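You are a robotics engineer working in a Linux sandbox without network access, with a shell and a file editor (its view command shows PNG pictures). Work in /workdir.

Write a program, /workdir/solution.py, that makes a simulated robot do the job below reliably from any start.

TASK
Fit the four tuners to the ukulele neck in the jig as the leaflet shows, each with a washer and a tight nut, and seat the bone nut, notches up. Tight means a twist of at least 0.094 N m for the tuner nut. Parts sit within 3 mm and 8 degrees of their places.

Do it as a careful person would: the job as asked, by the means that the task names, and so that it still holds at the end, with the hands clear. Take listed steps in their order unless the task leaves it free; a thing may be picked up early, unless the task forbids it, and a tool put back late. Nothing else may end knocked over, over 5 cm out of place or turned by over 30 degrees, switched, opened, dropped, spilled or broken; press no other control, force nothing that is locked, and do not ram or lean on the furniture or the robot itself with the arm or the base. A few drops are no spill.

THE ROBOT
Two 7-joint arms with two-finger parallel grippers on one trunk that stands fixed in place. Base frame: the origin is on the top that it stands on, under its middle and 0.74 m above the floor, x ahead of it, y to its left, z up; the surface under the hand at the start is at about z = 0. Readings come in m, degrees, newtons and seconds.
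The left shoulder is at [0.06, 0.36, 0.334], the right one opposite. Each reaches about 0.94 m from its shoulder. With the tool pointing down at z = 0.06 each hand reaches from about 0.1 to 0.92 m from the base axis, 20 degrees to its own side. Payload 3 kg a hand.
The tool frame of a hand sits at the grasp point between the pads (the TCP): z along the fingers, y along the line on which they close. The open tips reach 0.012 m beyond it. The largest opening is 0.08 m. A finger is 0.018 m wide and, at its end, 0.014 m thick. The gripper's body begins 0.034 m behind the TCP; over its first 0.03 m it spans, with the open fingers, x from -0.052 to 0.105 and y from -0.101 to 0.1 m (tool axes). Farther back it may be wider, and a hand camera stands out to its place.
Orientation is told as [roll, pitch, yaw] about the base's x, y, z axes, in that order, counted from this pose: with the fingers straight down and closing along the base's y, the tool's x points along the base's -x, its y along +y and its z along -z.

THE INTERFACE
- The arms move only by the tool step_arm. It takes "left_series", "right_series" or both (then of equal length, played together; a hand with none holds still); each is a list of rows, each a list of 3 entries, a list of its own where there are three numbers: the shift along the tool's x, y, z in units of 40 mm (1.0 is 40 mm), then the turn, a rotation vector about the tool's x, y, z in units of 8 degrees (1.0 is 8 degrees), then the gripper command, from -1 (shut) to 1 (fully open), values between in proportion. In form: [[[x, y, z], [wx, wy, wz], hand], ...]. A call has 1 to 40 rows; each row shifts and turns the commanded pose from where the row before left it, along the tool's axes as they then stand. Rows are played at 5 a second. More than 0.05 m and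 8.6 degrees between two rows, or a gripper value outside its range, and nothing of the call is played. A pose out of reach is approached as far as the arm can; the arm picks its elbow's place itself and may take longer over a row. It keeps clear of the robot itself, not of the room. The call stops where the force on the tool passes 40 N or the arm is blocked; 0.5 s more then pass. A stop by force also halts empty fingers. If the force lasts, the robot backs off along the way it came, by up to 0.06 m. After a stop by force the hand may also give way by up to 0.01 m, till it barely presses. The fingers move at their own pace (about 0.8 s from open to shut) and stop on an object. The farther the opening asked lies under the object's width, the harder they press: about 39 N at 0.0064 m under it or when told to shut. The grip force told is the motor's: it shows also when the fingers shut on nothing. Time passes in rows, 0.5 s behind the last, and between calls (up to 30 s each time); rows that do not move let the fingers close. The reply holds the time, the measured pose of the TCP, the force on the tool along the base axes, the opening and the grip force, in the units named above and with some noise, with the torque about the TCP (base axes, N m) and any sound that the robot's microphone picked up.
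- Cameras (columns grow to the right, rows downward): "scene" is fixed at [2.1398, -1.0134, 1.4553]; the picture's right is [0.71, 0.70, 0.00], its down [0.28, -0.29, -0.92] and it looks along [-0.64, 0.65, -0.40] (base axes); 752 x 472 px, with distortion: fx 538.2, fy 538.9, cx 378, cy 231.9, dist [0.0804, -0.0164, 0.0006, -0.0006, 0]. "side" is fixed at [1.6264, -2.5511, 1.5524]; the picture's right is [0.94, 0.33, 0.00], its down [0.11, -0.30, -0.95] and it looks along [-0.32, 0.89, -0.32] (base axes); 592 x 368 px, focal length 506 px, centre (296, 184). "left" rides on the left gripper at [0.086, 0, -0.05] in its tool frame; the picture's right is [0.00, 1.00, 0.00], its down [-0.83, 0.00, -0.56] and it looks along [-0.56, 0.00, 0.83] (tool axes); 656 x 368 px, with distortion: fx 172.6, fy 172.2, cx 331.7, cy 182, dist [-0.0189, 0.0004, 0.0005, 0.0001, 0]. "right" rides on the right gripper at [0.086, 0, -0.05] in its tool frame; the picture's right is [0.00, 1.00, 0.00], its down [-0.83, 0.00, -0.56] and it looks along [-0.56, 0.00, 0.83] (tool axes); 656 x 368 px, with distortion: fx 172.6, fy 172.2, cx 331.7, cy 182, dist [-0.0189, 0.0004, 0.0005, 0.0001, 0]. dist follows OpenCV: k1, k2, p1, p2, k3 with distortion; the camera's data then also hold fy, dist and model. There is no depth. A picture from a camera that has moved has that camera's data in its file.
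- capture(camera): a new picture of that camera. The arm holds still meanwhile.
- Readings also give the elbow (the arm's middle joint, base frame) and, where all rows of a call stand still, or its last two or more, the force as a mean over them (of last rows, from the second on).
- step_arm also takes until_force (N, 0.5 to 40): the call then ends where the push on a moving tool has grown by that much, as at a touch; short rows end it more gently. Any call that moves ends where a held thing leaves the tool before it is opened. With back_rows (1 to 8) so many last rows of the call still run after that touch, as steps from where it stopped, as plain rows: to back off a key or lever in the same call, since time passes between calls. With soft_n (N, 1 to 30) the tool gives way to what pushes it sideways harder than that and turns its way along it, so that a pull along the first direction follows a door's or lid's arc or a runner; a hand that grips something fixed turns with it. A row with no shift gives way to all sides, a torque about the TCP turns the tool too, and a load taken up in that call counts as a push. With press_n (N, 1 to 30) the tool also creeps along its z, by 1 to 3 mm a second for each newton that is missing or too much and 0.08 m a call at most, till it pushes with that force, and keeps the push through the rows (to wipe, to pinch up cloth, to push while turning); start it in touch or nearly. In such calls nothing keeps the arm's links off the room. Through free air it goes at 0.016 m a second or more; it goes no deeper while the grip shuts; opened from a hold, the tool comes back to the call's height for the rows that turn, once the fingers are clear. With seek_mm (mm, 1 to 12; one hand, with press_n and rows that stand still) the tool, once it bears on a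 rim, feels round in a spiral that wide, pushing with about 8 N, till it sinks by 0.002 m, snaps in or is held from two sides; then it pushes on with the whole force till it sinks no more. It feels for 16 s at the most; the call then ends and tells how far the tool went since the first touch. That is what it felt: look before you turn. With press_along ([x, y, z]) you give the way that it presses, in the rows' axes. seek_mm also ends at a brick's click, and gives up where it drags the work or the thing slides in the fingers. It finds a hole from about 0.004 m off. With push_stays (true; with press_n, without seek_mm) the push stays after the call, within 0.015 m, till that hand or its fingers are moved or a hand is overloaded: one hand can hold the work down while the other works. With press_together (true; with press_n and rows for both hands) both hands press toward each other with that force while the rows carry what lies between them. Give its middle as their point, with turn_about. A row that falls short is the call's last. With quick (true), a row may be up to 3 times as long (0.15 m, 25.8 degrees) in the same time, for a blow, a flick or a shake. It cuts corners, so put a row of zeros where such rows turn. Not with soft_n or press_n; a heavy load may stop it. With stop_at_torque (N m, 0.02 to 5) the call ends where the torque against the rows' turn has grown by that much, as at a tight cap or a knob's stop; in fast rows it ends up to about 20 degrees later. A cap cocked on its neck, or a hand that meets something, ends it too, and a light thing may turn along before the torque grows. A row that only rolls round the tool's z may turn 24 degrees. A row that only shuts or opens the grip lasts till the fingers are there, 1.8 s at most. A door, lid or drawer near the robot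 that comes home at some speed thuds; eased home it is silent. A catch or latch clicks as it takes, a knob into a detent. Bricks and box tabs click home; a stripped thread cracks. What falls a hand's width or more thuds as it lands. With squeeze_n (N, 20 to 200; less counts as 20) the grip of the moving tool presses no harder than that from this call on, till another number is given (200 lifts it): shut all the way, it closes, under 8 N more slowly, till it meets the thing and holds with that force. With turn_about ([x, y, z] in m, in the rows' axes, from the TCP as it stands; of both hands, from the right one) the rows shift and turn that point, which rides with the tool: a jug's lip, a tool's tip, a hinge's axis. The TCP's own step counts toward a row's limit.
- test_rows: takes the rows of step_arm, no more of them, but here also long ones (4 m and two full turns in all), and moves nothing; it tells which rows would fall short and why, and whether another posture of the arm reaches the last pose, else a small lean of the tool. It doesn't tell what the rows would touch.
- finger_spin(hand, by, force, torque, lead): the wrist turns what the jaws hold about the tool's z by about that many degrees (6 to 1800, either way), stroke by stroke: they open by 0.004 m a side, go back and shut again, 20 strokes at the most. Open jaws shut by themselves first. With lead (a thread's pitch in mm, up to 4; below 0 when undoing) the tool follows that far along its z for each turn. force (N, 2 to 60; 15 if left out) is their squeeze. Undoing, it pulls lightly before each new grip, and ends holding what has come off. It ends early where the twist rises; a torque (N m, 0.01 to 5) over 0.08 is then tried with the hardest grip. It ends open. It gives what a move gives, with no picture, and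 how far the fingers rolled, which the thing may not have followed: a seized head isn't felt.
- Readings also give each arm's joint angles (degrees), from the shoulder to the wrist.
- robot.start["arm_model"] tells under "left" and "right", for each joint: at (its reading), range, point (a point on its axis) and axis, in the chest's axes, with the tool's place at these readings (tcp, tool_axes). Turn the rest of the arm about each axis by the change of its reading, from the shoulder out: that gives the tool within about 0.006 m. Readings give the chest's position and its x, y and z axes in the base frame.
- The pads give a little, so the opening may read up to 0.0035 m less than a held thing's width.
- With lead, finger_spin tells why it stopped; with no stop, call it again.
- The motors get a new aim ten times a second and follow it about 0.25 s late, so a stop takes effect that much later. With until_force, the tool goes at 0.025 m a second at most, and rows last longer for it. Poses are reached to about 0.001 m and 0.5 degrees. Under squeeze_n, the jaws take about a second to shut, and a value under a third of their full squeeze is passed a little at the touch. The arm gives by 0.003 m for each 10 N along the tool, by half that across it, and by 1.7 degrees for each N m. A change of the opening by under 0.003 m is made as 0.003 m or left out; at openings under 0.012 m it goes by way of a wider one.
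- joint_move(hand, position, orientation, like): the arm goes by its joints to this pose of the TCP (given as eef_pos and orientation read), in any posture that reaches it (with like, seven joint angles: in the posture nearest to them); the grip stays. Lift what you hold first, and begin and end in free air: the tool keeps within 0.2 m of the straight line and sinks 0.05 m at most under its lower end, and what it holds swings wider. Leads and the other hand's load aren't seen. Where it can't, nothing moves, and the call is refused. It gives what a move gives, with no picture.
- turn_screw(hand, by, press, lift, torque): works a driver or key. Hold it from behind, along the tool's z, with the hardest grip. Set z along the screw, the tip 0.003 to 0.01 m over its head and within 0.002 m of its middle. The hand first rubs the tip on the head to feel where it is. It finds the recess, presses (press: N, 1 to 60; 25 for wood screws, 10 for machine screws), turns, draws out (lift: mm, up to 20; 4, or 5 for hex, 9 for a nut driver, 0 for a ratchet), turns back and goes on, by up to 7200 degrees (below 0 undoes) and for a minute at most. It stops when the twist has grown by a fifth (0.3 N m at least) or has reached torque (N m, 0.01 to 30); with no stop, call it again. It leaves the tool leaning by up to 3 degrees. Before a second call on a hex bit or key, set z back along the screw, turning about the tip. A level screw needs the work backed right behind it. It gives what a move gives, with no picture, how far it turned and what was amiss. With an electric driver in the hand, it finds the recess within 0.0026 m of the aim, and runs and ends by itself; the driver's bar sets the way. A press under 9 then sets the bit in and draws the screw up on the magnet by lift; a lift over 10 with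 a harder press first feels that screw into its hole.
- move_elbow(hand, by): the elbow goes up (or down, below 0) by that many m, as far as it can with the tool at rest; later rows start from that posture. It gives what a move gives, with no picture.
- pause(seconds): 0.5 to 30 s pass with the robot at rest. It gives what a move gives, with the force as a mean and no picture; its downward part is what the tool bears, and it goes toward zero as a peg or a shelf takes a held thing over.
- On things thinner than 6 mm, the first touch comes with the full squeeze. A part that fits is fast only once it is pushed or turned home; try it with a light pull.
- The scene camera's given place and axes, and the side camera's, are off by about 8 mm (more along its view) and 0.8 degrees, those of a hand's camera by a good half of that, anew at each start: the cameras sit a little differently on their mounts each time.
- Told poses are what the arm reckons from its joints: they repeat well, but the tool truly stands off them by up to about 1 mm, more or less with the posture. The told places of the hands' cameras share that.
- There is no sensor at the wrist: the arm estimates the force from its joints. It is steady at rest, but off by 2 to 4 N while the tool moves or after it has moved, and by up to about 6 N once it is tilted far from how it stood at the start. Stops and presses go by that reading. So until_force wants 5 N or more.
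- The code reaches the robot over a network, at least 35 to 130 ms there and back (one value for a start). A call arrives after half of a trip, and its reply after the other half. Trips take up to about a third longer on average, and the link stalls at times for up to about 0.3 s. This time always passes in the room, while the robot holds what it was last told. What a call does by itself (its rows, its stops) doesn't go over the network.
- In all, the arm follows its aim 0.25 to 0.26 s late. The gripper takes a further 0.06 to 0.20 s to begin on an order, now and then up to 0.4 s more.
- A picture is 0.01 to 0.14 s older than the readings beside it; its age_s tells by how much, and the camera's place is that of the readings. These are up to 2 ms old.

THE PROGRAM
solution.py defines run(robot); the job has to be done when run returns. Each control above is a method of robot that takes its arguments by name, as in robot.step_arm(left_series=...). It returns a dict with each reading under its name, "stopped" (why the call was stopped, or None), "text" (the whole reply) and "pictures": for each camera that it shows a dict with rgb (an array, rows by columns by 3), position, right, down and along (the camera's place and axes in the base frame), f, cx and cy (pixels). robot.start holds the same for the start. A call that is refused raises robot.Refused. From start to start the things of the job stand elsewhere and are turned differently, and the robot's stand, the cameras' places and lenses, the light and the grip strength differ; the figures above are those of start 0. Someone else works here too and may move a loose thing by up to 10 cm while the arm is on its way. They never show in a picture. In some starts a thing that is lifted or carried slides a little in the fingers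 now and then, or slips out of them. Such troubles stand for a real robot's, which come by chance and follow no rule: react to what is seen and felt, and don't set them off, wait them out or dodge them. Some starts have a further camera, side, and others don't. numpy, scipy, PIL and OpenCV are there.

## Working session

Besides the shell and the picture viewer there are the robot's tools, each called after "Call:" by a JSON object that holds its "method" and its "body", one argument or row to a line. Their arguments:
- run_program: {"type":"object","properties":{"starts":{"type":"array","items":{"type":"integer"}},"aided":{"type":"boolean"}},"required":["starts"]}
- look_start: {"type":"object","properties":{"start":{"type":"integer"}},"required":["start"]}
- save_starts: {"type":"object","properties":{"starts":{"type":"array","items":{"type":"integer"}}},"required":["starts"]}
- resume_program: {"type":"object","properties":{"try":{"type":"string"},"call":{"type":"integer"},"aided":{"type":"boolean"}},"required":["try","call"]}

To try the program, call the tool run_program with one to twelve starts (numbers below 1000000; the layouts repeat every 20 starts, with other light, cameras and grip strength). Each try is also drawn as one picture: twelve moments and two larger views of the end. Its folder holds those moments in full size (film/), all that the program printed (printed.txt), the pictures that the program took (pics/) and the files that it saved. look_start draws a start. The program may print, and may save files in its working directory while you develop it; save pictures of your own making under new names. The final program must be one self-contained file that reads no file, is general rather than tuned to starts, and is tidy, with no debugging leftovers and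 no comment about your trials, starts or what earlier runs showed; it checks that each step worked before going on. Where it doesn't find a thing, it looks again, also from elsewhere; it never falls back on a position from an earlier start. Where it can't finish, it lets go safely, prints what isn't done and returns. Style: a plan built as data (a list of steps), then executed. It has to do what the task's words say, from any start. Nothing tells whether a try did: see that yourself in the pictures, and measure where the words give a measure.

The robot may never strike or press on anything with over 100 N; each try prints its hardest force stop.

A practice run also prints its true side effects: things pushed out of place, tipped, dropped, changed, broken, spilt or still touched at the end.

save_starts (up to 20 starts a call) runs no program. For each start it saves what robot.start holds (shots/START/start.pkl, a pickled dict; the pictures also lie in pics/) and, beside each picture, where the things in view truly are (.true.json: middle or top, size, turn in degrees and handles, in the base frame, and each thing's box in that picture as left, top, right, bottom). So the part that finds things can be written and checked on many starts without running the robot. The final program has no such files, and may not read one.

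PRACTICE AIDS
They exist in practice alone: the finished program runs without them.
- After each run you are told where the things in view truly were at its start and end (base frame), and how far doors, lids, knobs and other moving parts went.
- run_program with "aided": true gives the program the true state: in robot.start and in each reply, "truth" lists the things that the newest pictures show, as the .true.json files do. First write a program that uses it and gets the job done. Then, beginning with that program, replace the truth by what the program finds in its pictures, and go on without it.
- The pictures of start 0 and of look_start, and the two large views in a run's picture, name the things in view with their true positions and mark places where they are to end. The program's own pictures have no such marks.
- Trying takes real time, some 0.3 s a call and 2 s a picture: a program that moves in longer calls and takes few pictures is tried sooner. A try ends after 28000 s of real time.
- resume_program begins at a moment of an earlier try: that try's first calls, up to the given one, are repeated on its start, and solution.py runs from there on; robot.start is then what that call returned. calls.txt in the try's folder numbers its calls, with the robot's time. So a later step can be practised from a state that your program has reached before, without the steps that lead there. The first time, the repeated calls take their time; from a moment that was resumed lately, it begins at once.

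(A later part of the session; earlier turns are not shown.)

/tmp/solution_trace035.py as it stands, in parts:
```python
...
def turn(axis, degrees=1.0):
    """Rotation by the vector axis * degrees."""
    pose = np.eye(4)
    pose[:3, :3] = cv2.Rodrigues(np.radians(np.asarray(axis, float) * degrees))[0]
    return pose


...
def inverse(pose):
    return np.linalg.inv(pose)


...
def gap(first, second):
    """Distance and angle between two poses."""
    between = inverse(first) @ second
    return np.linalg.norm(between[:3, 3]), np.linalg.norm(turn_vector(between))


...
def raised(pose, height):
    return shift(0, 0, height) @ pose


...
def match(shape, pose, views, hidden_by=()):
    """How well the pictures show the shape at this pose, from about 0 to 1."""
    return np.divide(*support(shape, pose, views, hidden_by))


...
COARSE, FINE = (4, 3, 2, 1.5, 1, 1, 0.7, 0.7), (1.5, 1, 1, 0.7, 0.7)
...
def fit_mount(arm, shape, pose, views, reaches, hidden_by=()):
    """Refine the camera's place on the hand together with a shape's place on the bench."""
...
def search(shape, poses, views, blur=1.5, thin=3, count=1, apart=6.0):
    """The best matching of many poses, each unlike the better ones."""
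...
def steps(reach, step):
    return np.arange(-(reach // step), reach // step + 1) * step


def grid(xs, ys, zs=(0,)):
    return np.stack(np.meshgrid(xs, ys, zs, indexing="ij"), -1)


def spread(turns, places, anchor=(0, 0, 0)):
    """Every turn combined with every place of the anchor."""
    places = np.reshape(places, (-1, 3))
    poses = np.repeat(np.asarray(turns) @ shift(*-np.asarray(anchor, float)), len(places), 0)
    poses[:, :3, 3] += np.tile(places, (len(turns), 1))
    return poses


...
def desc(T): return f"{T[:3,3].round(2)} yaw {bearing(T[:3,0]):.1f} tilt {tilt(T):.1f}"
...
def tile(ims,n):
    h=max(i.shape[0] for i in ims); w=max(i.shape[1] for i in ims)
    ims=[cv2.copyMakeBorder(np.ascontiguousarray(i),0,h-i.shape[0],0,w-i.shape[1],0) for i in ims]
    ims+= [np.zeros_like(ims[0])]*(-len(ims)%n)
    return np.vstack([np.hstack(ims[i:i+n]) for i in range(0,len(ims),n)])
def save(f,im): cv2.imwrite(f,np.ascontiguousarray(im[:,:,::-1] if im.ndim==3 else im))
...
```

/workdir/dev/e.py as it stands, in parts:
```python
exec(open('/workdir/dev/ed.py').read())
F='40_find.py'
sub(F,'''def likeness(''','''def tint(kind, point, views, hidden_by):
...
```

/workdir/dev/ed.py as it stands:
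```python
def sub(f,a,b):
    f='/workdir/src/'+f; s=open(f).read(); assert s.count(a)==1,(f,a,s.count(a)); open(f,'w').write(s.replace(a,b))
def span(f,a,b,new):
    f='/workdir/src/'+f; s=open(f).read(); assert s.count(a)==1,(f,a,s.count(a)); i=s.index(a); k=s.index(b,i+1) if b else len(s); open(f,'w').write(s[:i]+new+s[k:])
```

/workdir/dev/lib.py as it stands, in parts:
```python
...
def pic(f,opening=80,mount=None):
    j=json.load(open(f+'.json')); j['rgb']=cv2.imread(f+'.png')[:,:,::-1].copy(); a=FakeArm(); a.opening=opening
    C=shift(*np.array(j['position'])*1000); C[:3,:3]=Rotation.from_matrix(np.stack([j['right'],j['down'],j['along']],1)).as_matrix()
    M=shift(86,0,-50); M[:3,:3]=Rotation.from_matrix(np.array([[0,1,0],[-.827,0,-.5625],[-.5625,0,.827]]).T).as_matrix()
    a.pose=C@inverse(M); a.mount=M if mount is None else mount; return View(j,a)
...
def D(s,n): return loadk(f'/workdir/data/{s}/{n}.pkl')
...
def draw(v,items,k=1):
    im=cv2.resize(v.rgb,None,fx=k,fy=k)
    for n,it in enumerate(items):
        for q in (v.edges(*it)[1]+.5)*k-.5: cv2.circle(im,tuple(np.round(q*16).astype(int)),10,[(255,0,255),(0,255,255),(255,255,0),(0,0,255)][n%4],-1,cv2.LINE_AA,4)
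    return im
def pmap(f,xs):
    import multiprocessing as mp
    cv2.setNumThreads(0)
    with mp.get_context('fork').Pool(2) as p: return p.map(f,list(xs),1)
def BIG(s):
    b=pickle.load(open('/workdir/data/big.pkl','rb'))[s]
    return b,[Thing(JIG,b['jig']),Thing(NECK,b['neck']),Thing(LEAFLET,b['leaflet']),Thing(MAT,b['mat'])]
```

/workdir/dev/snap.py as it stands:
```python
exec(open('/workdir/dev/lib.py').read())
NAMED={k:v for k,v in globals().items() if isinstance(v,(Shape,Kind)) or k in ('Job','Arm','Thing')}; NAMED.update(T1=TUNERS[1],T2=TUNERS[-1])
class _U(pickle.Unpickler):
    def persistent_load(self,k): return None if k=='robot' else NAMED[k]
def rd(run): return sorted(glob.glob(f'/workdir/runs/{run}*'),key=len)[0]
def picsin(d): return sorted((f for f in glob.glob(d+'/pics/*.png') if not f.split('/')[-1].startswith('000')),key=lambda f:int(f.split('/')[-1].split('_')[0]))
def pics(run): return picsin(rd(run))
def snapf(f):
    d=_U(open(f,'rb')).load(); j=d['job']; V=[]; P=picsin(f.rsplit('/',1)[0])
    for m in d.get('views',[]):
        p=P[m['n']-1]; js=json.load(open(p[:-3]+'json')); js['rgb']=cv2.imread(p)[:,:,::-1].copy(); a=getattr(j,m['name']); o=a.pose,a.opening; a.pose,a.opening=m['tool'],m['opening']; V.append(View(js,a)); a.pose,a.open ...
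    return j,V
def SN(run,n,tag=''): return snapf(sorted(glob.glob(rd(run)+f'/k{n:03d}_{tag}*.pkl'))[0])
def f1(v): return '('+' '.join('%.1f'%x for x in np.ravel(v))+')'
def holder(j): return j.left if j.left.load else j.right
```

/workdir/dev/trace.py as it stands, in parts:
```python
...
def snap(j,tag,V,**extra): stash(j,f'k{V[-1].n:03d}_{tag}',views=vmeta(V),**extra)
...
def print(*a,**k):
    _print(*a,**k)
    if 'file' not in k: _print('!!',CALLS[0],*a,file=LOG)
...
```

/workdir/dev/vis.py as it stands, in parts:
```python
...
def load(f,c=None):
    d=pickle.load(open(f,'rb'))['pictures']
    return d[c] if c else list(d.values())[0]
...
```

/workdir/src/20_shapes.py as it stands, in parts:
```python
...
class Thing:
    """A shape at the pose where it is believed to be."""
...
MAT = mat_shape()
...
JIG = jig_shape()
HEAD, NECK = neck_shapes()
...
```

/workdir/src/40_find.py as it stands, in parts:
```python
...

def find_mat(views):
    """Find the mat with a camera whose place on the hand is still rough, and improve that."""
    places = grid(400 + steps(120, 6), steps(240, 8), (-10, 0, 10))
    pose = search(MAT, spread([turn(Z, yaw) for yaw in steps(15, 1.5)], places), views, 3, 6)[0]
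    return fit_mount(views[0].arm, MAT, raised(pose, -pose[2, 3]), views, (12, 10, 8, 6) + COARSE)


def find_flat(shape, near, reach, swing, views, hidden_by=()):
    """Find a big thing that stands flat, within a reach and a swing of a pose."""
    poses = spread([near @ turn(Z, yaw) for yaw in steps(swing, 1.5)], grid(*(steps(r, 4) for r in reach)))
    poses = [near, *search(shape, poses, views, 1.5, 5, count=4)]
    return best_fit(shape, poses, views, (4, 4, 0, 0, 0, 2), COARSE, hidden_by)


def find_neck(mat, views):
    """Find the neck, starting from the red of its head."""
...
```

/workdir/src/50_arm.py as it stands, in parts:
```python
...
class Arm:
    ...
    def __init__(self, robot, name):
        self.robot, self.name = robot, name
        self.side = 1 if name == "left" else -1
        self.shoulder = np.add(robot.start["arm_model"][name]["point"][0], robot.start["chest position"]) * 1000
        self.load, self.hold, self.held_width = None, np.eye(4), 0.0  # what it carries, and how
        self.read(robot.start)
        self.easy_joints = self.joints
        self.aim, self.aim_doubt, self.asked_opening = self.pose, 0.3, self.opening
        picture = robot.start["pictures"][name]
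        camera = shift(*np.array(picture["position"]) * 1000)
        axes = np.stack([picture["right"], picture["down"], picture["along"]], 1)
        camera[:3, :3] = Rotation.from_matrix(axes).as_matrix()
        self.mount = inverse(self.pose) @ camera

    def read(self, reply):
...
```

```bash
cd /workdir; cat dev/lib.py dev/dbg.py; ls runs/037_start14 runs/037_start14/pics | head -60; cat runs/037_start14/log.txt
```

```text
import glob,json
for f in sorted(glob.glob('/workdir/src/*.py'))+['/workdir/dev/dbg.py']: exec(compile(open(f).read(),f,'exec'))
def pic(f,opening=80,mount=None):
    j=json.load(open(f+'.json')); j['rgb']=cv2.imread(f+'.png')[:,:,::-1].copy(); a=FakeArm(); a.opening=opening
    C=shift(*np.array(j['position'])*1000); C[:3,:3]=Rotation.from_matrix(np.stack([j['right'],j['down'],j['along']],1)).as_matrix()
    M=shift(86,0,-50); M[:3,:3]=Rotation.from_matrix(np.array([[0,1,0],[-.827,0,-.5625],[-.5625,0,.827]]).T).as_matrix()
    a.pose=C@inverse(M); a.mount=M if mount is None else mount; return View(j,a)
def ortho(v,x0,x1,y0,y1,z,k=4,grid=10):
    xs=np.arange(x0,x1,1/k); ys=np.arange(y1,y0,-1/k); P=np.dstack([*np.meshgrid(xs,ys),np.full((len(ys),len(xs)),z)])
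    im=v.sample(v.rgb,v.project(P)).copy()
    for x in range(int(np.ceil(x0/grid))*grid,int(x1),grid):
        for y in range(int(np.ceil(y0/grid))*grid,int(y1),grid): cv2.circle(im,(int((x-x0)*k),int((y1-y)*k)),2 if x%50==0 and y%50==0 else 1,(255,0,255) if x%50==0 and y%50==0 else (255,255,0),-1)
    return im
import time
def D(s,n): return loadk(f'/workdir/data/{s}/{n}.pkl')
def TR(s,name): return [t for t in pickle.load(open(f'/workdir/data/{s}/truth.pkl','rb')) if name in t['name']]
def cen(t): return np.array(t['centre'])*1000
def draw(v,items,k=1):
    im=cv2.resize(v.rgb,None,fx=k,fy=k)
    for n,it in enumerate(items):
        for q in (v.edges(*it)[1]+.5)*k-.5: cv2.circle(im,tuple(np.round(q*16).astype(int)),10,[(255,0,255),(0,255,255),(255,255,0),(0,0,255)][n%4],-1,cv2.LINE_AA,4)
    return im
def pmap(f,xs):
    import multiprocessing as mp
    cv2.setNumThreads(0)
    with mp.get_context('fork').Pool(2) as p: return p.map(f,list(xs),1)
def BIG(s):
    b=pickle.load(open('/workdir/data/big.pkl','rb'))[s]
    return b,[Thing(JIG,b['jig']),Thing(NECK,b['neck']),Thing(LEAFLET,b['leaflet']),Thing(MAT,b['mat'])]

# ---- development only
import pickle, time as _time
np.set_printoptions(precision=2, suppress=True, linewidth=160)
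def desc(T): return f"{T[:3,3].round(2)} yaw {bearing(T[:3,0]):.1f} tilt {tilt(T):.1f}"
def keep(name, views, **extra):
    pickle.dump(dict(views=[dict(rgb=v.rgb,tool=v.tool,focal=v.focal,middle=v.middle,lens=v.lens,opening=2*abs(v.fingers.solids[0].corners[0,1]),mount=v.arm.mount,name=v.arm.name) for v in views],**extra),open(name+'.pkl','wb'))
def crop(v, items, centre, w=48, k=4, h=None):
    h=h or w; u0,v0=np.round(v.project(np.array(centre,float))).astype(int); u0=int(np.clip(u0,0,655)); v0=int(np.clip(v0,0,367))
    im=cv2.copyMakeBorder(v.rgb,400,400,400,400,0)[v0+400-h:v0+400+h,u0+400-w:u0+400+w]
    im=cv2.resize(im,None,fx=k,fy=k,interpolation=cv2.INTER_CUBIC)
    for n,it in enumerate(items):
        for q in (v.edges(*it)[1]-[u0-w,v0-h]+.5)*k-.5:
            cv2.circle(im,tuple(np.round(q*16).astype(int)),14,[(255,0,255),(0,255,255),(255,255,0)][n%3],-1,cv2.LINE_AA,4)
    return im[::-1,::-1]
def tile(ims,n):
    h=max(i.shape[0] for i in ims); w=max(i.shape[1] for i in ims)
    ims=[cv2.copyMakeBorder(np.ascontiguousarray(i),0,h-i.shape[0],0,w-i.shape[1],0) for i in ims]
    ims+= [np.zeros_like(ims[0])]*(-len(ims)%n)
    return np.vstack([np.hstack(ims[i:i+n]) for i in range(0,len(ims),n)])
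def save(f,im): cv2.imwrite(f,np.ascontiguousarray(im[:,:,::-1] if im.ndim==3 else im))
class FakeArm: pass
def loadk(f):
    d=pickle.load(open(f,'rb')); out=[]; arms={}
    for e in d['views']:
        a=arms.setdefault(e['name'],FakeArm()); a.mount=e['mount']; a.name=e['name']
        v=View.__new__(View); v.rgb=e['rgb']; v.arm=a; v.tool=e['tool']; v.focal=e['focal']; v.middle=e['middle']; v.lens=e['lens']; v.fingers=finger_shape(round(e['opening'])); out.append(v)
    d['views']=out; return d
runs/037_start14:
calls.txt
film
film.png
log.txt
pics
printed.txt
solution.py
step00.pkl
step20.pkl
step99.pkl

runs/037_start14/pics:
000_left.json
000_left.png
000_right.json
000_right.png
000_scene.json
000_scene.png
000_side.json
000_side.png
006_right.json
006_right.png
009_right.json
009_right.png
013_right.json
013_right.png
018_right.json
018_right.png
022_right.json
022_right.png
025_right.json
025_right.png
030_right.json
030_right.png
034_right.json
034_right.png
037_right.json
037_right.png
042_right.json
042_right.png
046_right.json
046_right.png
049_right.json
049_right.png
054_right.json
054_right.png
058_right.json
058_right.png
061_right.json
061_right.png
066_right.json
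066_right.png
069_right.json
069_right.png
073_right.json
073_right.png
== 0 find the jig and the neck call 0 real 0
!! 11 find the jig and the neck: the jig and the neck were not both found
!! 21 find the jig and the neck: the jig and the neck were not both found
!! 31 find the jig and the neck: the jig and the neck were not both found
!! 41 find the jig and the neck: the jig and the neck were not both found
!! 51 find the jig and the neck: the jig and the neck were not both found
!! 61 find the jig and the neck: the jig and the neck were not both found
!! 61 Not done: find the jig and the neck; calibrate the left camera; find the small parts; calibrate the right camera; find the tuners; put in tuner 1; put in tuner 2; put in tuner 3; put in tuner 4; make room for the neck; lower the neck over the posts; put on washer 1; put on washer 2; put on washer 3; put on washer 4; screw on and tighten nut 1; screw on and tighten nut 2; screw on and tighten nut 3; screw on and tighten nut 4; seat the bone nut
== 99 let go call 61 real 293
== 20 move the hands clear call 62 real 301
end real 304 calls 64
```

```bash
cd /workdir; cat > /tmp/a.py <<'E'
exec(open('/workdir/dev/snap.py').read())
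d=rd('037_start14'); j=snapf(d+'/step00.pkl')[0]
P=picsin(d)[:3]
V=[pic(p[:-4]) for p in P]
for v in V[1:]: v.arm=V[0].arm
t=time.time()
mat=find_mat(V); print(desc(mat),match(MAT,mat,V),time.time()-t); print(V[0].arm.mount, j.right.mount)
neck,s=find_neck(mat,V); print(desc(neck),s)
jig,s=find_flat(JIG,mat,(40,60),12,V,[Thing(NECK,neck)]); print(desc(jig),s)
save('v/a.png',tile([draw(v,[(MAT,mat),(NECK,neck),(JIG,jig)],1.3) for v in V],2))
print(BIG(14)[0])
E
OMP_NUM_THREADS=1 python3 /tmp/a.py
```

```text
[444.2  -11.76   0.  ] yaw 0.2 tilt 0.0 0.681794633873551 5.644534111022949
[[  0.01  -0.83  -0.56 106.18]
 [  1.     0.01  -0.    21.2 ]
 [  0.01  -0.56   0.83 -56.77]
 [  0.     0.     0.     1.  ]] [[  0.    -0.83  -0.56  87.1 ]
 [  1.     0.    -0.     1.05]
 [  0.    -0.56   0.83 -50.5 ]
 [  0.     0.     0.     1.  ]]
[669.97 -61.87 -43.17] yaw -1.1 tilt 14.4 0.17447135119223117
[444.48 -10.67   0.  ] yaw 0.1 tilt 0.0 0.46003419080961827
{'mat': array([[  1.  ,   0.  ,   0.  , 426.08],
       [ -0.  ,   1.  ,   0.  ,   9.48],
       [  0.  ,   0.  ,   1.  ,   0.  ],
       [  0.  ,   0.  ,   0.  ,   1.  ]]), 'jig': array([[  1.  ,   0.  ,   0.  , 425.44],
       [ -0.  ,   1.  ,   0.  ,   9.49],
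       [  0.  ,   0.  ,   1.  ,   0.  ],
       [  0.  ,   0.  ,   0.  ,   1.  ]]), 'leaflet': array([[  1.  ,   0.04,   0.  , 215.33],
       [ -0.04,   1.  ,   0.  ,  36.5 ],
       [  0.  ,   0.  ,   1.  ,   0.  ],
       [  0.  ,   0.  ,   0.  ,   1.  ]]), 'neck': array([[  1.  ,   0.  ,  -0.01, 591.1 ],
       [ -0.  ,   1.  ,  -0.  ,   9.36],
       [  0.01,   0.  ,   1.  , -12.15],
       [  0.  ,   0.  ,   0.  ,   1.  ]]), 'right': array([[  0.  ,  -0.83,  -0.56,  86.32],
       [  1.  ,   0.01,  -0.01,   1.43],
       [  0.01,  -0.56,   0.83, -56.53],
       [  0.  ,   0.  ,   0.  ,   1.  ]]), 'left': array([[  0.  ,  -0.83,  -0.56,  82.65],
       [  1.  ,   0.  ,   0.  ,   0.78],
       [ -0.  ,  -0.56,   0.83, -44.76],
       [  0.  ,   0.  ,   0.  ,   1.  ]])}
```

View /workdir/v/a.png

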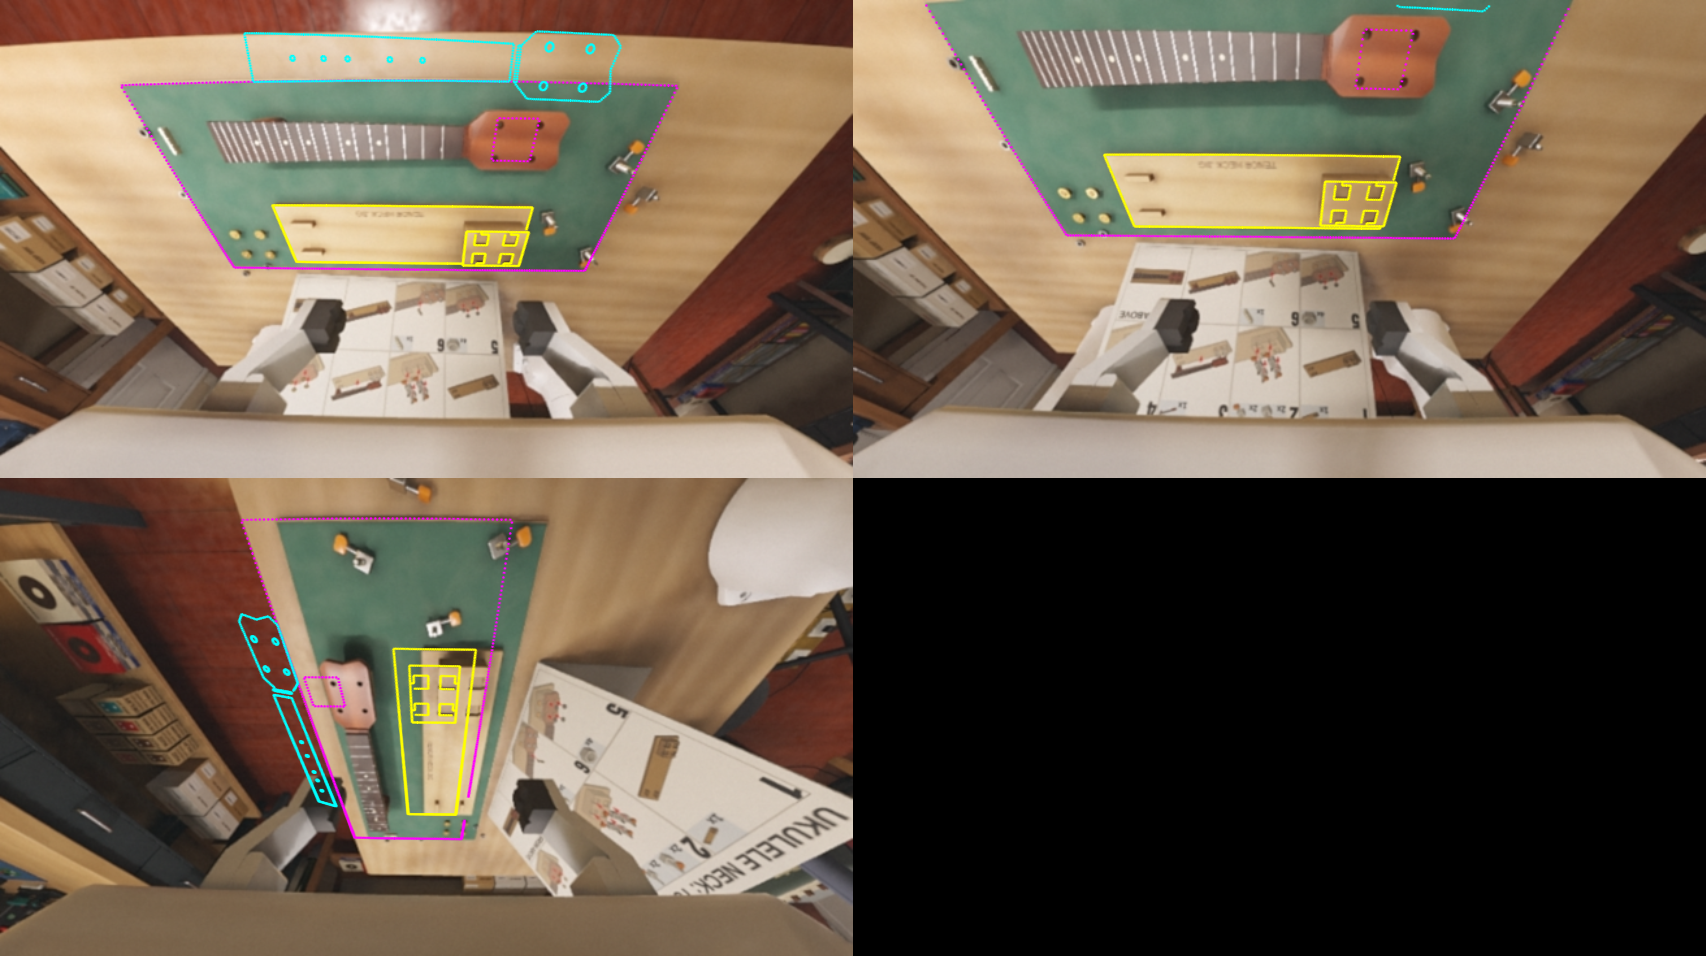

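```bash
cd /workdir; cat > /tmp/a.py <<'E'
exec(open('/workdir/dev/snap.py').read())
def over(d):
    P=picsin(d)[:3]; V=[pic(p[:-4]) for p in P]
    # tool pose from told mount
    js=json.load(open(d+'/pics/000_right.json'))
    for v in V[1:]: v.arm=V[0].arm
    return V
def one(d):
    V=over(d); arm=V[0].arm; m0=arm.mount; s=int(d.split('start')[-1])
    places = grid(400 + steps(120, 6), steps(240, 8), (-10, 0, 10))
    out=[]
    for pose in search(MAT, spread([turn(Z, yaw) for yaw in steps(15, 1.5)], places), V, 3, 6, count=5, apart=12):
        arm.mount=m0
        p=fit_mount(arm, MAT, raised(pose, -pose[2, 3]), V, (12, 10, 8, 6) + COARSE)
        out.append('%s>%.2f/%.0f'%(f1(pose[:3,3]-BIG(s)[0]['mat'][:3,3]).replace('.0',''),match(MAT,p,V),gap(arm.mount,m0)[0]))
    return d.split('/')[-1]+' '+' '.join(out)
for r in pmap(one,sorted(glob.glob('/workdir/runs/03[57]_*'))): print(r)
E
OMP_NUM_THREADS=1 python3 /tmp/a.py
```

```text
035_start0 (0.7 8.2 0)>0.79/5 (0.7 16.2 10)>0.79/4 (0.7 0.2 10)>0.79/5 (-5.3 8.2 0)>0.71/10 (0.7 0.2 -10)>0.79/5
035_start1 (-1.3 1.9 -10)>0.70/11 (4.7 1.9 0)>0.70/36 (4.7 -6.1 0)>0.70/11 (10.7 1.9 0)>0.65/18 (4.7 9.9 -10)>0.70/11
035_start10 (0.8 -0.5 0)>0.67/15 (0.8 -8.5 10)>0.75/4 (0.8 7.5 10)>0.67/15 (0.8 -16.5 0)>0.75/4 (0.8 15.5 0)>0.67/16
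035_start12 (6.9 4.3 -10)>0.58/8 (6.9 -3.7 0)>0.58/8 (6.9 12.3 0)>0.58/8 (144.9 4.3 -10)>0.40/9 (0.9 4.3 -10)>0.58/8
035_start15 (-7.4 7.9 -10)>0.77/13 (-1.4 7.9 0)>0.77/13 (4.6 7.9 0)>0.76/13 (-1.4 7.9 -10)>0.76/13 (-7.4 -0.1 0)>0.77/13
035_start17 (-7.2 2.5 0)>0.78/5 (-1.2 2.5 0)>0.78/5 (-7.2 -5.5 -10)>0.78/5 (-7.2 10.5 -10)>0.78/5 (-7.2 -5.5 10)>0.78/5
035_start2 (-1 5.9 0)>0.78/10 (5 5.9 0)>0.78/10 (-1 5.9 -10)>0.78/10 (-7 -2.1 -10)>0.78/10 (-7 -2.1 0)>0.78/10
035_start3 (5.3 0.4 10)>0.81/7 (-0.7 8.4 0)>0.72/24 (5.3 -7.6 0)>0.81/7 (5.3 -7.6 10)>0.81/7 (5.3 16.4 -10)>0.72/24
035_start6 (0.8 -4.3 -10)>0.83/5 (0.8 3.7 0)>0.82/5 (0.8 -12.3 0)>0.82/5 (0.8 11.7 -10)>0.83/5 (6.8 -4.3 0)>0.82/5
035_start8 (0.2 8 -10)>0.82/6 (0.2 -0 0)>0.82/6 (0.2 -8 -10)>0.82/6 (0.2 16 0)>0.82/6 (-5.8 -0 -10)>0.82/6
037_start11 (0.6 5.9 10)>0.81/5 (0.6 -2.1 0)>0.81/5 (0.6 -2.1 10)>0.81/5 (0.6 13.9 0)>0.81/5 (-5.4 -2.1 0)>0.81/5
037_start13 (-0.8 -0.6 10)>0.78/6 (-0.8 -8.6 0)>0.78/6 (-0.8 7.4 0)>0.78/6 (-0.8 -16.6 10)>0.78/6 (5.2 -0.6 10)>0.78/6
037_start14 (-2.1 -1.5 -10)>0.68/30 (3.9 -1.5 -10)>0.68/30 (-2.1 -9.5 0)>0.68/30 (-2.1 6.5 0)>0.68/30 (9.9 -1.5 -10)>0.65/19
037_start16 (-2.4 1.4 10)>0.82/6 (3.6 9.4 10)>0.82/6 (-2.4 9.4 0)>0.82/6 (3.6 1.4 0)>0.82/6 (3.6 9.4 10)>0.82/6
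037_start17 (-7.2 2.5 0)>0.78/5 (-1.2 2.5 0)>0.78/5 (-7.2 -5.5 -10)>0.78/5 (-7.2 10.5 -10)>0.78/5 (-7.2 -5.5 10)>0.78/5
037_start18 (0.2 -0.8 -10)>0.81/9 (0.2 7.2 -10)>0.81/9 (0.2 7.2 0)>0.81/9 (0.2 -16.8 -10)>0.81/9 (0.2 -8.8 0)>0.81/9
037_start2 (-1 5.9 0)>0.78/9 (5 5.9 0)>0.78/10 (-1 5.9 -10)>0.78/9 (-7 -2.1 -10)>0.78/9 (-7 -2.1 0)>0.78/9
037_start4 (6.9 -0.1 0)>0.84/2 (6.9 -8.1 -10)>0.84/3 (6.9 7.9 -10)>0.84/2 (6.9 -16.1 0)>0.84/3 (6.9 -24.1 -10)>0.84/3
037_start5 (4.4 1.9 0)>0.67/1 (10.4 1.9 0)>0.67/1 (-1.6 9.9 -10)>0.67/1 (-1.6 -6.1 -10)>0.67/1 (-1.6 1.9 0)>0.67/1
037_start7 (-2.4 6.6 -10)>0.67/11 (3.6 6.6 -10)>0.67/11 (3.6 14.6 0)>0.67/11 (-2.4 6.6 0)>0.67/11 (-2.4 -1.4 0)>0.67/11
037_start8 (0.2 8 -10)>0.81/6 (0.2 -0 0)>0.81/6 (0.2 -8 -10)>0.81/6 (-5.8 -0 -10)>0.81/6 (0.2 16 0)>0.81/6
037_start9 (-1.4 0.3 0)>0.82/3 (-1.4 -7.7 -10)>0.82/3 (4.6 0.3 0)>0.82/3 (-1.4 8.3 -10)>0.82/3 (-1.4 -15.7 0)>0.82/3
```

```bash
cd /workdir; cat > /tmp/a.py <<'E'
exec(open('/workdir/dev/snap.py').read())
def over(d):
    if 'runs' not in d:
        V=D(int(d),'over')['views']; return V
    P=picsin(d)[:3]; V=[pic(p[:-4]) for p in P]
    for v in V[1:]: v.arm=V[0].arm
    return V
def one(d):
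    V=over(d); arm=V[0].arm; m0=arm.mount; s=int(d.split('start')[-1])
    places = grid(400 + steps(120, 6), steps(240, 8), (-10, 0, 10))
    out=[]; t=time.time()
    H=search(MAT, spread([turn(Z, yaw) for yaw in steps(15, 1.5)], places), V, 3, 6, count=3, apart=12)
    for first in ((12,10,8,6),(8,6,5),(5,5,4),(3,3)):
      o=[]
      for pose in H:
        arm.mount=m0
        p=fit_mount(arm, MAT, raised(pose, -pose[2, 3]), V, first + COARSE[2:])
        o.append('%.2f/%.0f'%(match(MAT,p,V),gap(p,BIG(s)[0]['mat'])[0]))
      out.append(' '.join(o))
    return d.split('/')[-1]+' '+' | '.join(out)+' %.0fs'%(time.time()-t)
for r in pmap(one,sorted(glob.glob('/workdir/runs/03[57]_*'))+['19','14','10','0']): print(r)
E
OMP_NUM_THREADS=1 python3 /tmp/a.py
```

```text
035_start0 0.75/10 0.79/1 0.79/2 | 0.79/1 0.79/1 0.79/2 | 0.79/1 0.79/1 0.79/2 | 0.79/1 0.79/1 0.79/2 6s
035_start1 0.70/4 0.70/29 0.70/4 | 0.70/4 0.70/4 0.70/4 | 0.70/4 0.70/4 0.70/4 | 0.70/4 0.70/4 0.70/4 7s
035_start10 0.67/18 0.75/2 0.67/18 | 0.75/2 0.75/2 0.75/2 | 0.75/2 0.75/2 0.75/2 | 0.75/2 0.75/2 0.75/2 7s
035_start12 0.58/2 0.58/2 0.58/2 | 0.58/2 0.58/2 0.58/2 | 0.58/2 0.58/2 0.58/2 | 0.58/2 0.58/2 0.58/2 7s
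035_start15 0.77/1 0.77/1 0.76/2 | 0.77/1 0.77/1 0.76/2 | 0.64/15 0.77/1 0.77/1 | 0.64/15 0.77/1 0.55/9 7s
035_start17 0.78/3 0.78/3 0.78/3 | 0.78/3 0.79/4 0.78/3 | 0.79/4 0.79/3 0.79/4 | 0.79/4 0.78/3 0.79/4 6s
035_start2 0.78/1 0.78/1 0.78/1 | 0.78/1 0.78/1 0.78/1 | 0.78/1 0.78/1 0.78/1 | 0.78/1 0.56/8 0.78/1 6s
035_start3 0.81/1 0.72/25 0.81/1 | 0.81/1 0.81/1 0.81/1 | 0.81/1 0.81/1 0.81/1 | 0.81/1 0.81/1 0.81/1 6s
035_start6 0.82/2 0.83/1 0.82/2 | 0.82/2 0.82/2 0.82/2 | 0.82/2 0.82/2 0.83/1 | 0.82/2 0.83/1 0.82/2 6s
035_start8 0.82/1 0.82/1 0.82/1 | 0.82/1 0.82/1 0.82/1 | 0.82/1 0.82/1 0.82/1 | 0.82/1 0.82/1 0.82/1 6s
037_start11 0.81/1 0.81/1 0.81/1 | 0.81/1 0.81/1 0.81/1 | 0.81/1 0.81/1 0.81/1 | 0.81/1 0.81/1 0.81/1 6s
037_start13 0.78/1 0.78/1 0.78/1 | 0.78/1 0.78/1 0.78/1 | 0.78/1 0.78/1 0.78/1 | 0.78/1 0.78/1 0.78/1 6s
037_start14 0.68/28 0.68/28 0.68/28 | 0.77/2 0.77/2 0.77/2 | 0.77/2 0.77/2 0.77/2 | 0.77/2 0.77/2 0.77/2 6s
037_start16 0.82/1 0.82/1 0.82/1 | 0.82/1 0.82/1 0.82/1 | 0.82/1 0.82/1 0.82/1 | 0.82/1 0.82/1 0.82/1 6s
037_start17 0.78/3 0.78/3 0.78/3 | 0.78/3 0.78/3 0.78/3 | 0.78/3 0.78/3 0.78/3 | 0.78/3 0.78/3 0.78/3 6s
037_start18 0.81/2 0.81/1 0.81/1 | 0.81/2 0.81/1 0.81/1 | 0.81/2 0.81/1 0.81/1 | 0.81/2 0.81/1 0.81/1 6s
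037_start2 0.78/1 0.78/1 0.78/1 | 0.78/1 0.78/1 0.78/1 | 0.78/1 0.78/1 0.78/1 | 0.78/1 0.55/6 0.78/1 6s
037_start4 0.84/1 0.84/1 0.84/1 | 0.84/1 0.84/1 0.84/1 | 0.84/1 0.84/1 0.84/1 | 0.84/1 0.84/1 0.84/1 6s
037_start5 0.67/1 0.67/2 0.67/1 | 0.67/1 0.67/2 0.67/1 | 0.67/1 0.67/2 0.67/1 | 0.67/1 0.67/2 0.67/1 6s
037_start7 0.67/1 0.67/1 0.67/1 | 0.67/1 0.67/1 0.67/1 | 0.67/1 0.67/1 0.67/1 | 0.67/1 0.67/1 0.67/1 6s
037_start8 0.81/2 0.81/2 0.81/2 | 0.81/2 0.81/2 0.81/2 | 0.81/2 0.81/2 0.81/2 | 0.81/2 0.81/2 0.81/2 6s
037_start9 0.82/1 0.82/1 0.82/1 | 0.82/1 0.82/1 0.82/1 | 0.82/1 0.82/1 0.82/1 | 0.82/1 0.82/1 0.82/1 6s
19 0.82/4 0.82/5 0.82/6 | 0.82/4 0.82/5 0.82/6 | 0.82/4 0.82/5 0.82/6 | 0.82/4 0.82/5 0.82/6 4s
14 0.76/2 0.76/2 0.76/0 | 0.76/2 0.76/2 0.76/0 | 0.76/2 0.76/2 0.76/0 | 0.76/2 0.76/2 0.76/0 4s
10 0.74/2 0.74/1 0.46/142 | 0.74/2 0.74/1 0.46/142 | 0.74/2 0.74/1 0.46/142 | 0.74/2 0.74/1 0.46/142 4s
0 0.78/4 0.78/6 0.78/2 | 0.78/4 0.78/6 0.78/2 | 0.78/4 0.78/6 0.78/2 | 0.78/4 0.78/6 0.78/2 4s
```

```bash
cd /workdir; python3 - <<'E'
exec(open('/workdir/dev/ed.py').read())
span('40_find.py','def find_mat(views):','def find_flat(','''def find_mat(views):
    """Find the mat with a camera whose place on the hand is still rough, and improve that."""
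    arm, options = views[0].arm, []
    poses = spread([turn(Z, yaw) for yaw in steps(15, 1.5)], grid(400 + steps(120, 6), steps(240, 8), (-10, 0, 10)))
    for pose, reaches in itertools.product(search(MAT, poses, views, 3, 6, 3, 12), ((8, 6, 5), (5, 5, 4))):
        arm.mount = arm.told_mount
        pose = fit_mount(arm, MAT, raised(pose, -pose[2, 3]), views, reaches + COARSE[2:])
        options.append((match(MAT, pose, views), pose, arm.mount))
    _, pose, arm.mount = max(options, key=lambda option: option[0])
    return pose


''')
sub('50_arm.py','self.mount = inverse(self.pose) @ camera','self.mount = self.told_mount = inverse(self.pose) @ camera')
E
cat dev/ed.py; sed -n '/def find_mat/,/def find_neck/p' src/40_find.py | tail -12; grep -n -A60 "== 10" runs/037_start9/log.txt | cut -c1-220 | head -90
```

```text
def sub(f,a,b):
    f='/workdir/src/'+f; s=open(f).read(); assert s.count(a)==1,(f,a,s.count(a)); open(f,'w').write(s.replace(a,b))
def span(f,a,b,new):
    f='/workdir/src/'+f; s=open(f).read(); assert s.count(a)==1,(f,a,s.count(a)); i=s.index(a); k=s.index(b,i+1) if b else len(s); open(f,'w').write(s[:i]+new+s[k:])
    _, pose, arm.mount = max(options, key=lambda option: option[0])
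    return pose


def find_flat(shape, near, reach, swing, views, hidden_by=()):
    """Find a big thing that stands flat, within a reach and a swing of a pose."""
    poses = spread([near @ turn(Z, yaw) for yaw in steps(swing, 1.5)], grid(*(steps(r, 4) for r in reach)))
    poses = [near, *search(shape, poses, views, 1.5, 5, count=4)]
    return best_fit(shape, poses, views, (4, 4, 0, 0, 0, 2), COARSE, hidden_by)


def find_neck(mat, views):
70:== 10 lower the neck over the posts call 303 real 530
71-  jig 78 3 True (0.1 -0.2) m0.63
72-  neck at 83 (164.7 0.1 -11.6) (-0.0 -0.1 -0.1) corr (-0.1 0.7 0.5) m0.76
73-  hover 84 m0.70 w274 (-0.2 -0.3 0.0)
74-  take left neck True tilt 0 yaw -90 open+14 cost 0 w39.9 miss (-0.1 0.0 0.0)
75-   STOP 342 step_arm stopped in row 4 (left hand): the held thing left the tool; the commanded pose is now the measured one
76-!! 342 lower the neck over the posts: the left arm was stopped on its way
77-!! 355 lower the neck over the posts: the jig and the neck were not both found
78-  neck at 92 (53.2 -0.1 44.6) (-0.3 -0.0 0.1) corr (0.0 0.0 0.0) m0.01
79-!! 373 lower the neck over the posts: the neck is not where it was
80-!! 385 lower the neck over the posts: the jig and the neck were not both found
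81-  neck at 100 (53.2 -0.1 44.6) (-0.3 -0.0 0.1) corr (0.0 0.0 0.0) m0.02
82-!! 403 lower the neck over the posts: the neck is not where it was
83-!! 415 lower the neck over the posts: the jig and the neck were not both found
84-!! 415 Not done: lower the neck over the posts; put on washer 1; put on washer 2; put on washer 3; put on washer 4; screw on and tighten nut 1; screw on and tighten nut 2; screw on and tighten nut 3; screw on and tigh
85-== 99 let go call 415 real 683
86-== 20 move the hands clear call 416 real 687
87-end real 690 calls 418
```

View /workdir/runs/037_start9/film.png

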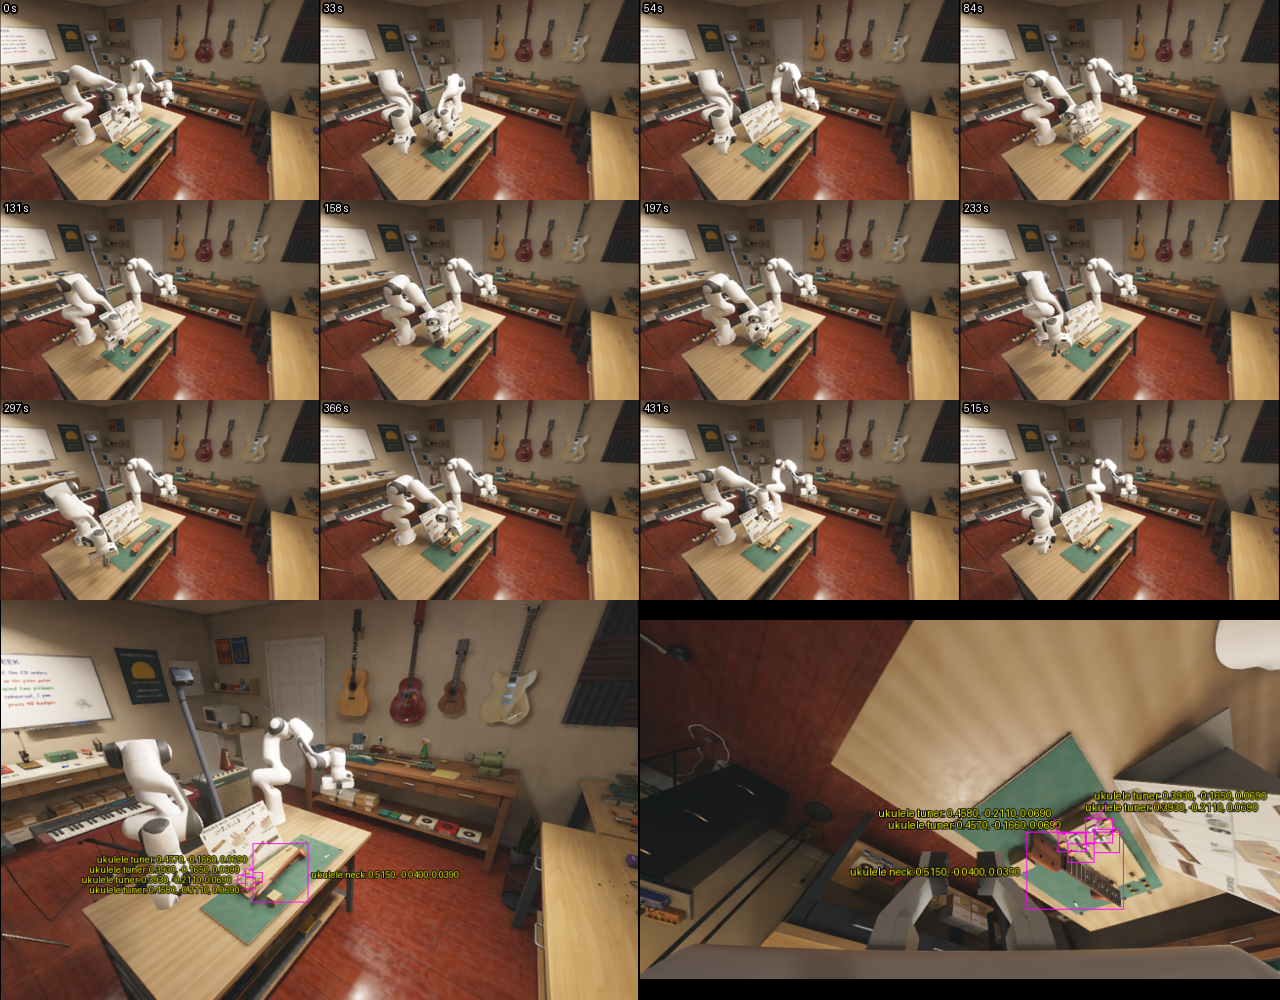

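```bash
cd /workdir; cat > /tmp/a.py <<'E'
exec(open('/workdir/dev/snap.py').read())
P=pics('037_start9')
print([p.split('/')[-1] for p in P[83:96]])
save('v/a.png',tile([cv2.imread(P[i])[:,:,::-1] for i in (84,85,86,87,90,91)],2))
E
OMP_NUM_THREADS=1 python3 /tmp/a.py; grep -n -B2 -A22 "== 10" runs/037_start5/log.txt | cut -c1-200
```

```text
['367_left.png', '384_right.png', '387_right.png', '390_right.png', '397_left.png', '400_left.png', '403_left.png', '406_left.png', '409_left.png', '416_right.png', '419_right.png', '422_right.png', '428_left.png']
56-  look 59 tuner (19.6 -172.8 47.5) y-0 t1 s0.53 true+1.0 moved 0.5
57-== 9 make room for the neck call 233 real 412
58:== 10 lower the neck over the posts call 233 real 412
59-  jig 62 3 True (0.3 -0.1) m0.55
60-  neck at 67 (224.4 12.2 -43.8) (6.0 0.6 6.3) corr (-2.0 -2.4 -0.0) m0.74
61-  hover 68 m0.63 w276 (-0.1 0.1 0.0)
62-  take left neck True tilt 6 yaw -84 open+14 cost 0 w39.9 miss (0.1 0.0 0.8)
63-   STOP 269 step_arm stopped in row 8 (left hand): the held thing left the tool; the commanded pose is now the measured one
64-!! 269 lower the neck over the posts: the left arm was stopped on its way
65- fixtures jig [425.26 -89.77   0.  ] yaw 0.0 tilt 0.0 0.43 neck (146.0 9.9 -11.9) y4 t1 s0.00 true+0.6 0.67 leaf (215.4 -77.2) 0.45
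66-  jig 74 3 True (0.1 -0.1) m0.62
67-  neck at 79 (155.6 9.2 -12.1) (-0.0 -0.0 4.1) corr (-0.1 -1.2 -0.3) m0.72
68-  hover 80 m0.65 w279 (-0.1 0.1 0.0)
69-  take left neck True tilt 0 yaw -86 open+14 cost 0 w39.9 miss (0.0 0.0 -0.2)
70-  watch 81 head (0.8 0.9 41.6) (0.4 -0.7 -0.0) corr (0.8 0.7 -0.4) m0.71
71-  watch 82 head (-0.0 -0.1 37.5) (0.1 0.2 0.1) corr (-0.4 0.1 0.2) m0.72
72-  watch 83 head (0.1 -0.1 34.6) (-0.1 0.3 0.1) corr (0.2 0.0 0.0) m0.72
73-  watch 84 head (0.1 -0.1 24.4) (0.0 0.7 0.1) corr (0.0 -0.1 -0.2) m0.67
74-  watch 85 head (0.0 -0.2 14.8) (-0.3 -0.5 0.1) corr (0.1 0.0 0.6) m0.50
75-  watch 86 head (1.0 -0.2 7.1) (-2.1 0.6 0.7) corr (0.7 -0.3 1.9) m0.33
76-  neck at 91 (-0.8 -0.2 -0.2) (0.0 0.1 -0.4) corr (-1.2 -0.1 0.6) m0.57
77-== 11 put on washer 1 call 351 real 577
78-  look 94 washer (0.3 304.0 18.0) y12 t0 s0.86 true+0.5 moved 0.4
79-  look 94 washer (0.2 258.3 18.0) y-8 t0 s0.73 true+0.6 moved 0.4
80-  look 94 washer (-45.8 303.8 18.0) y7 t0 s0.73 true+0.4 moved 0.6
```

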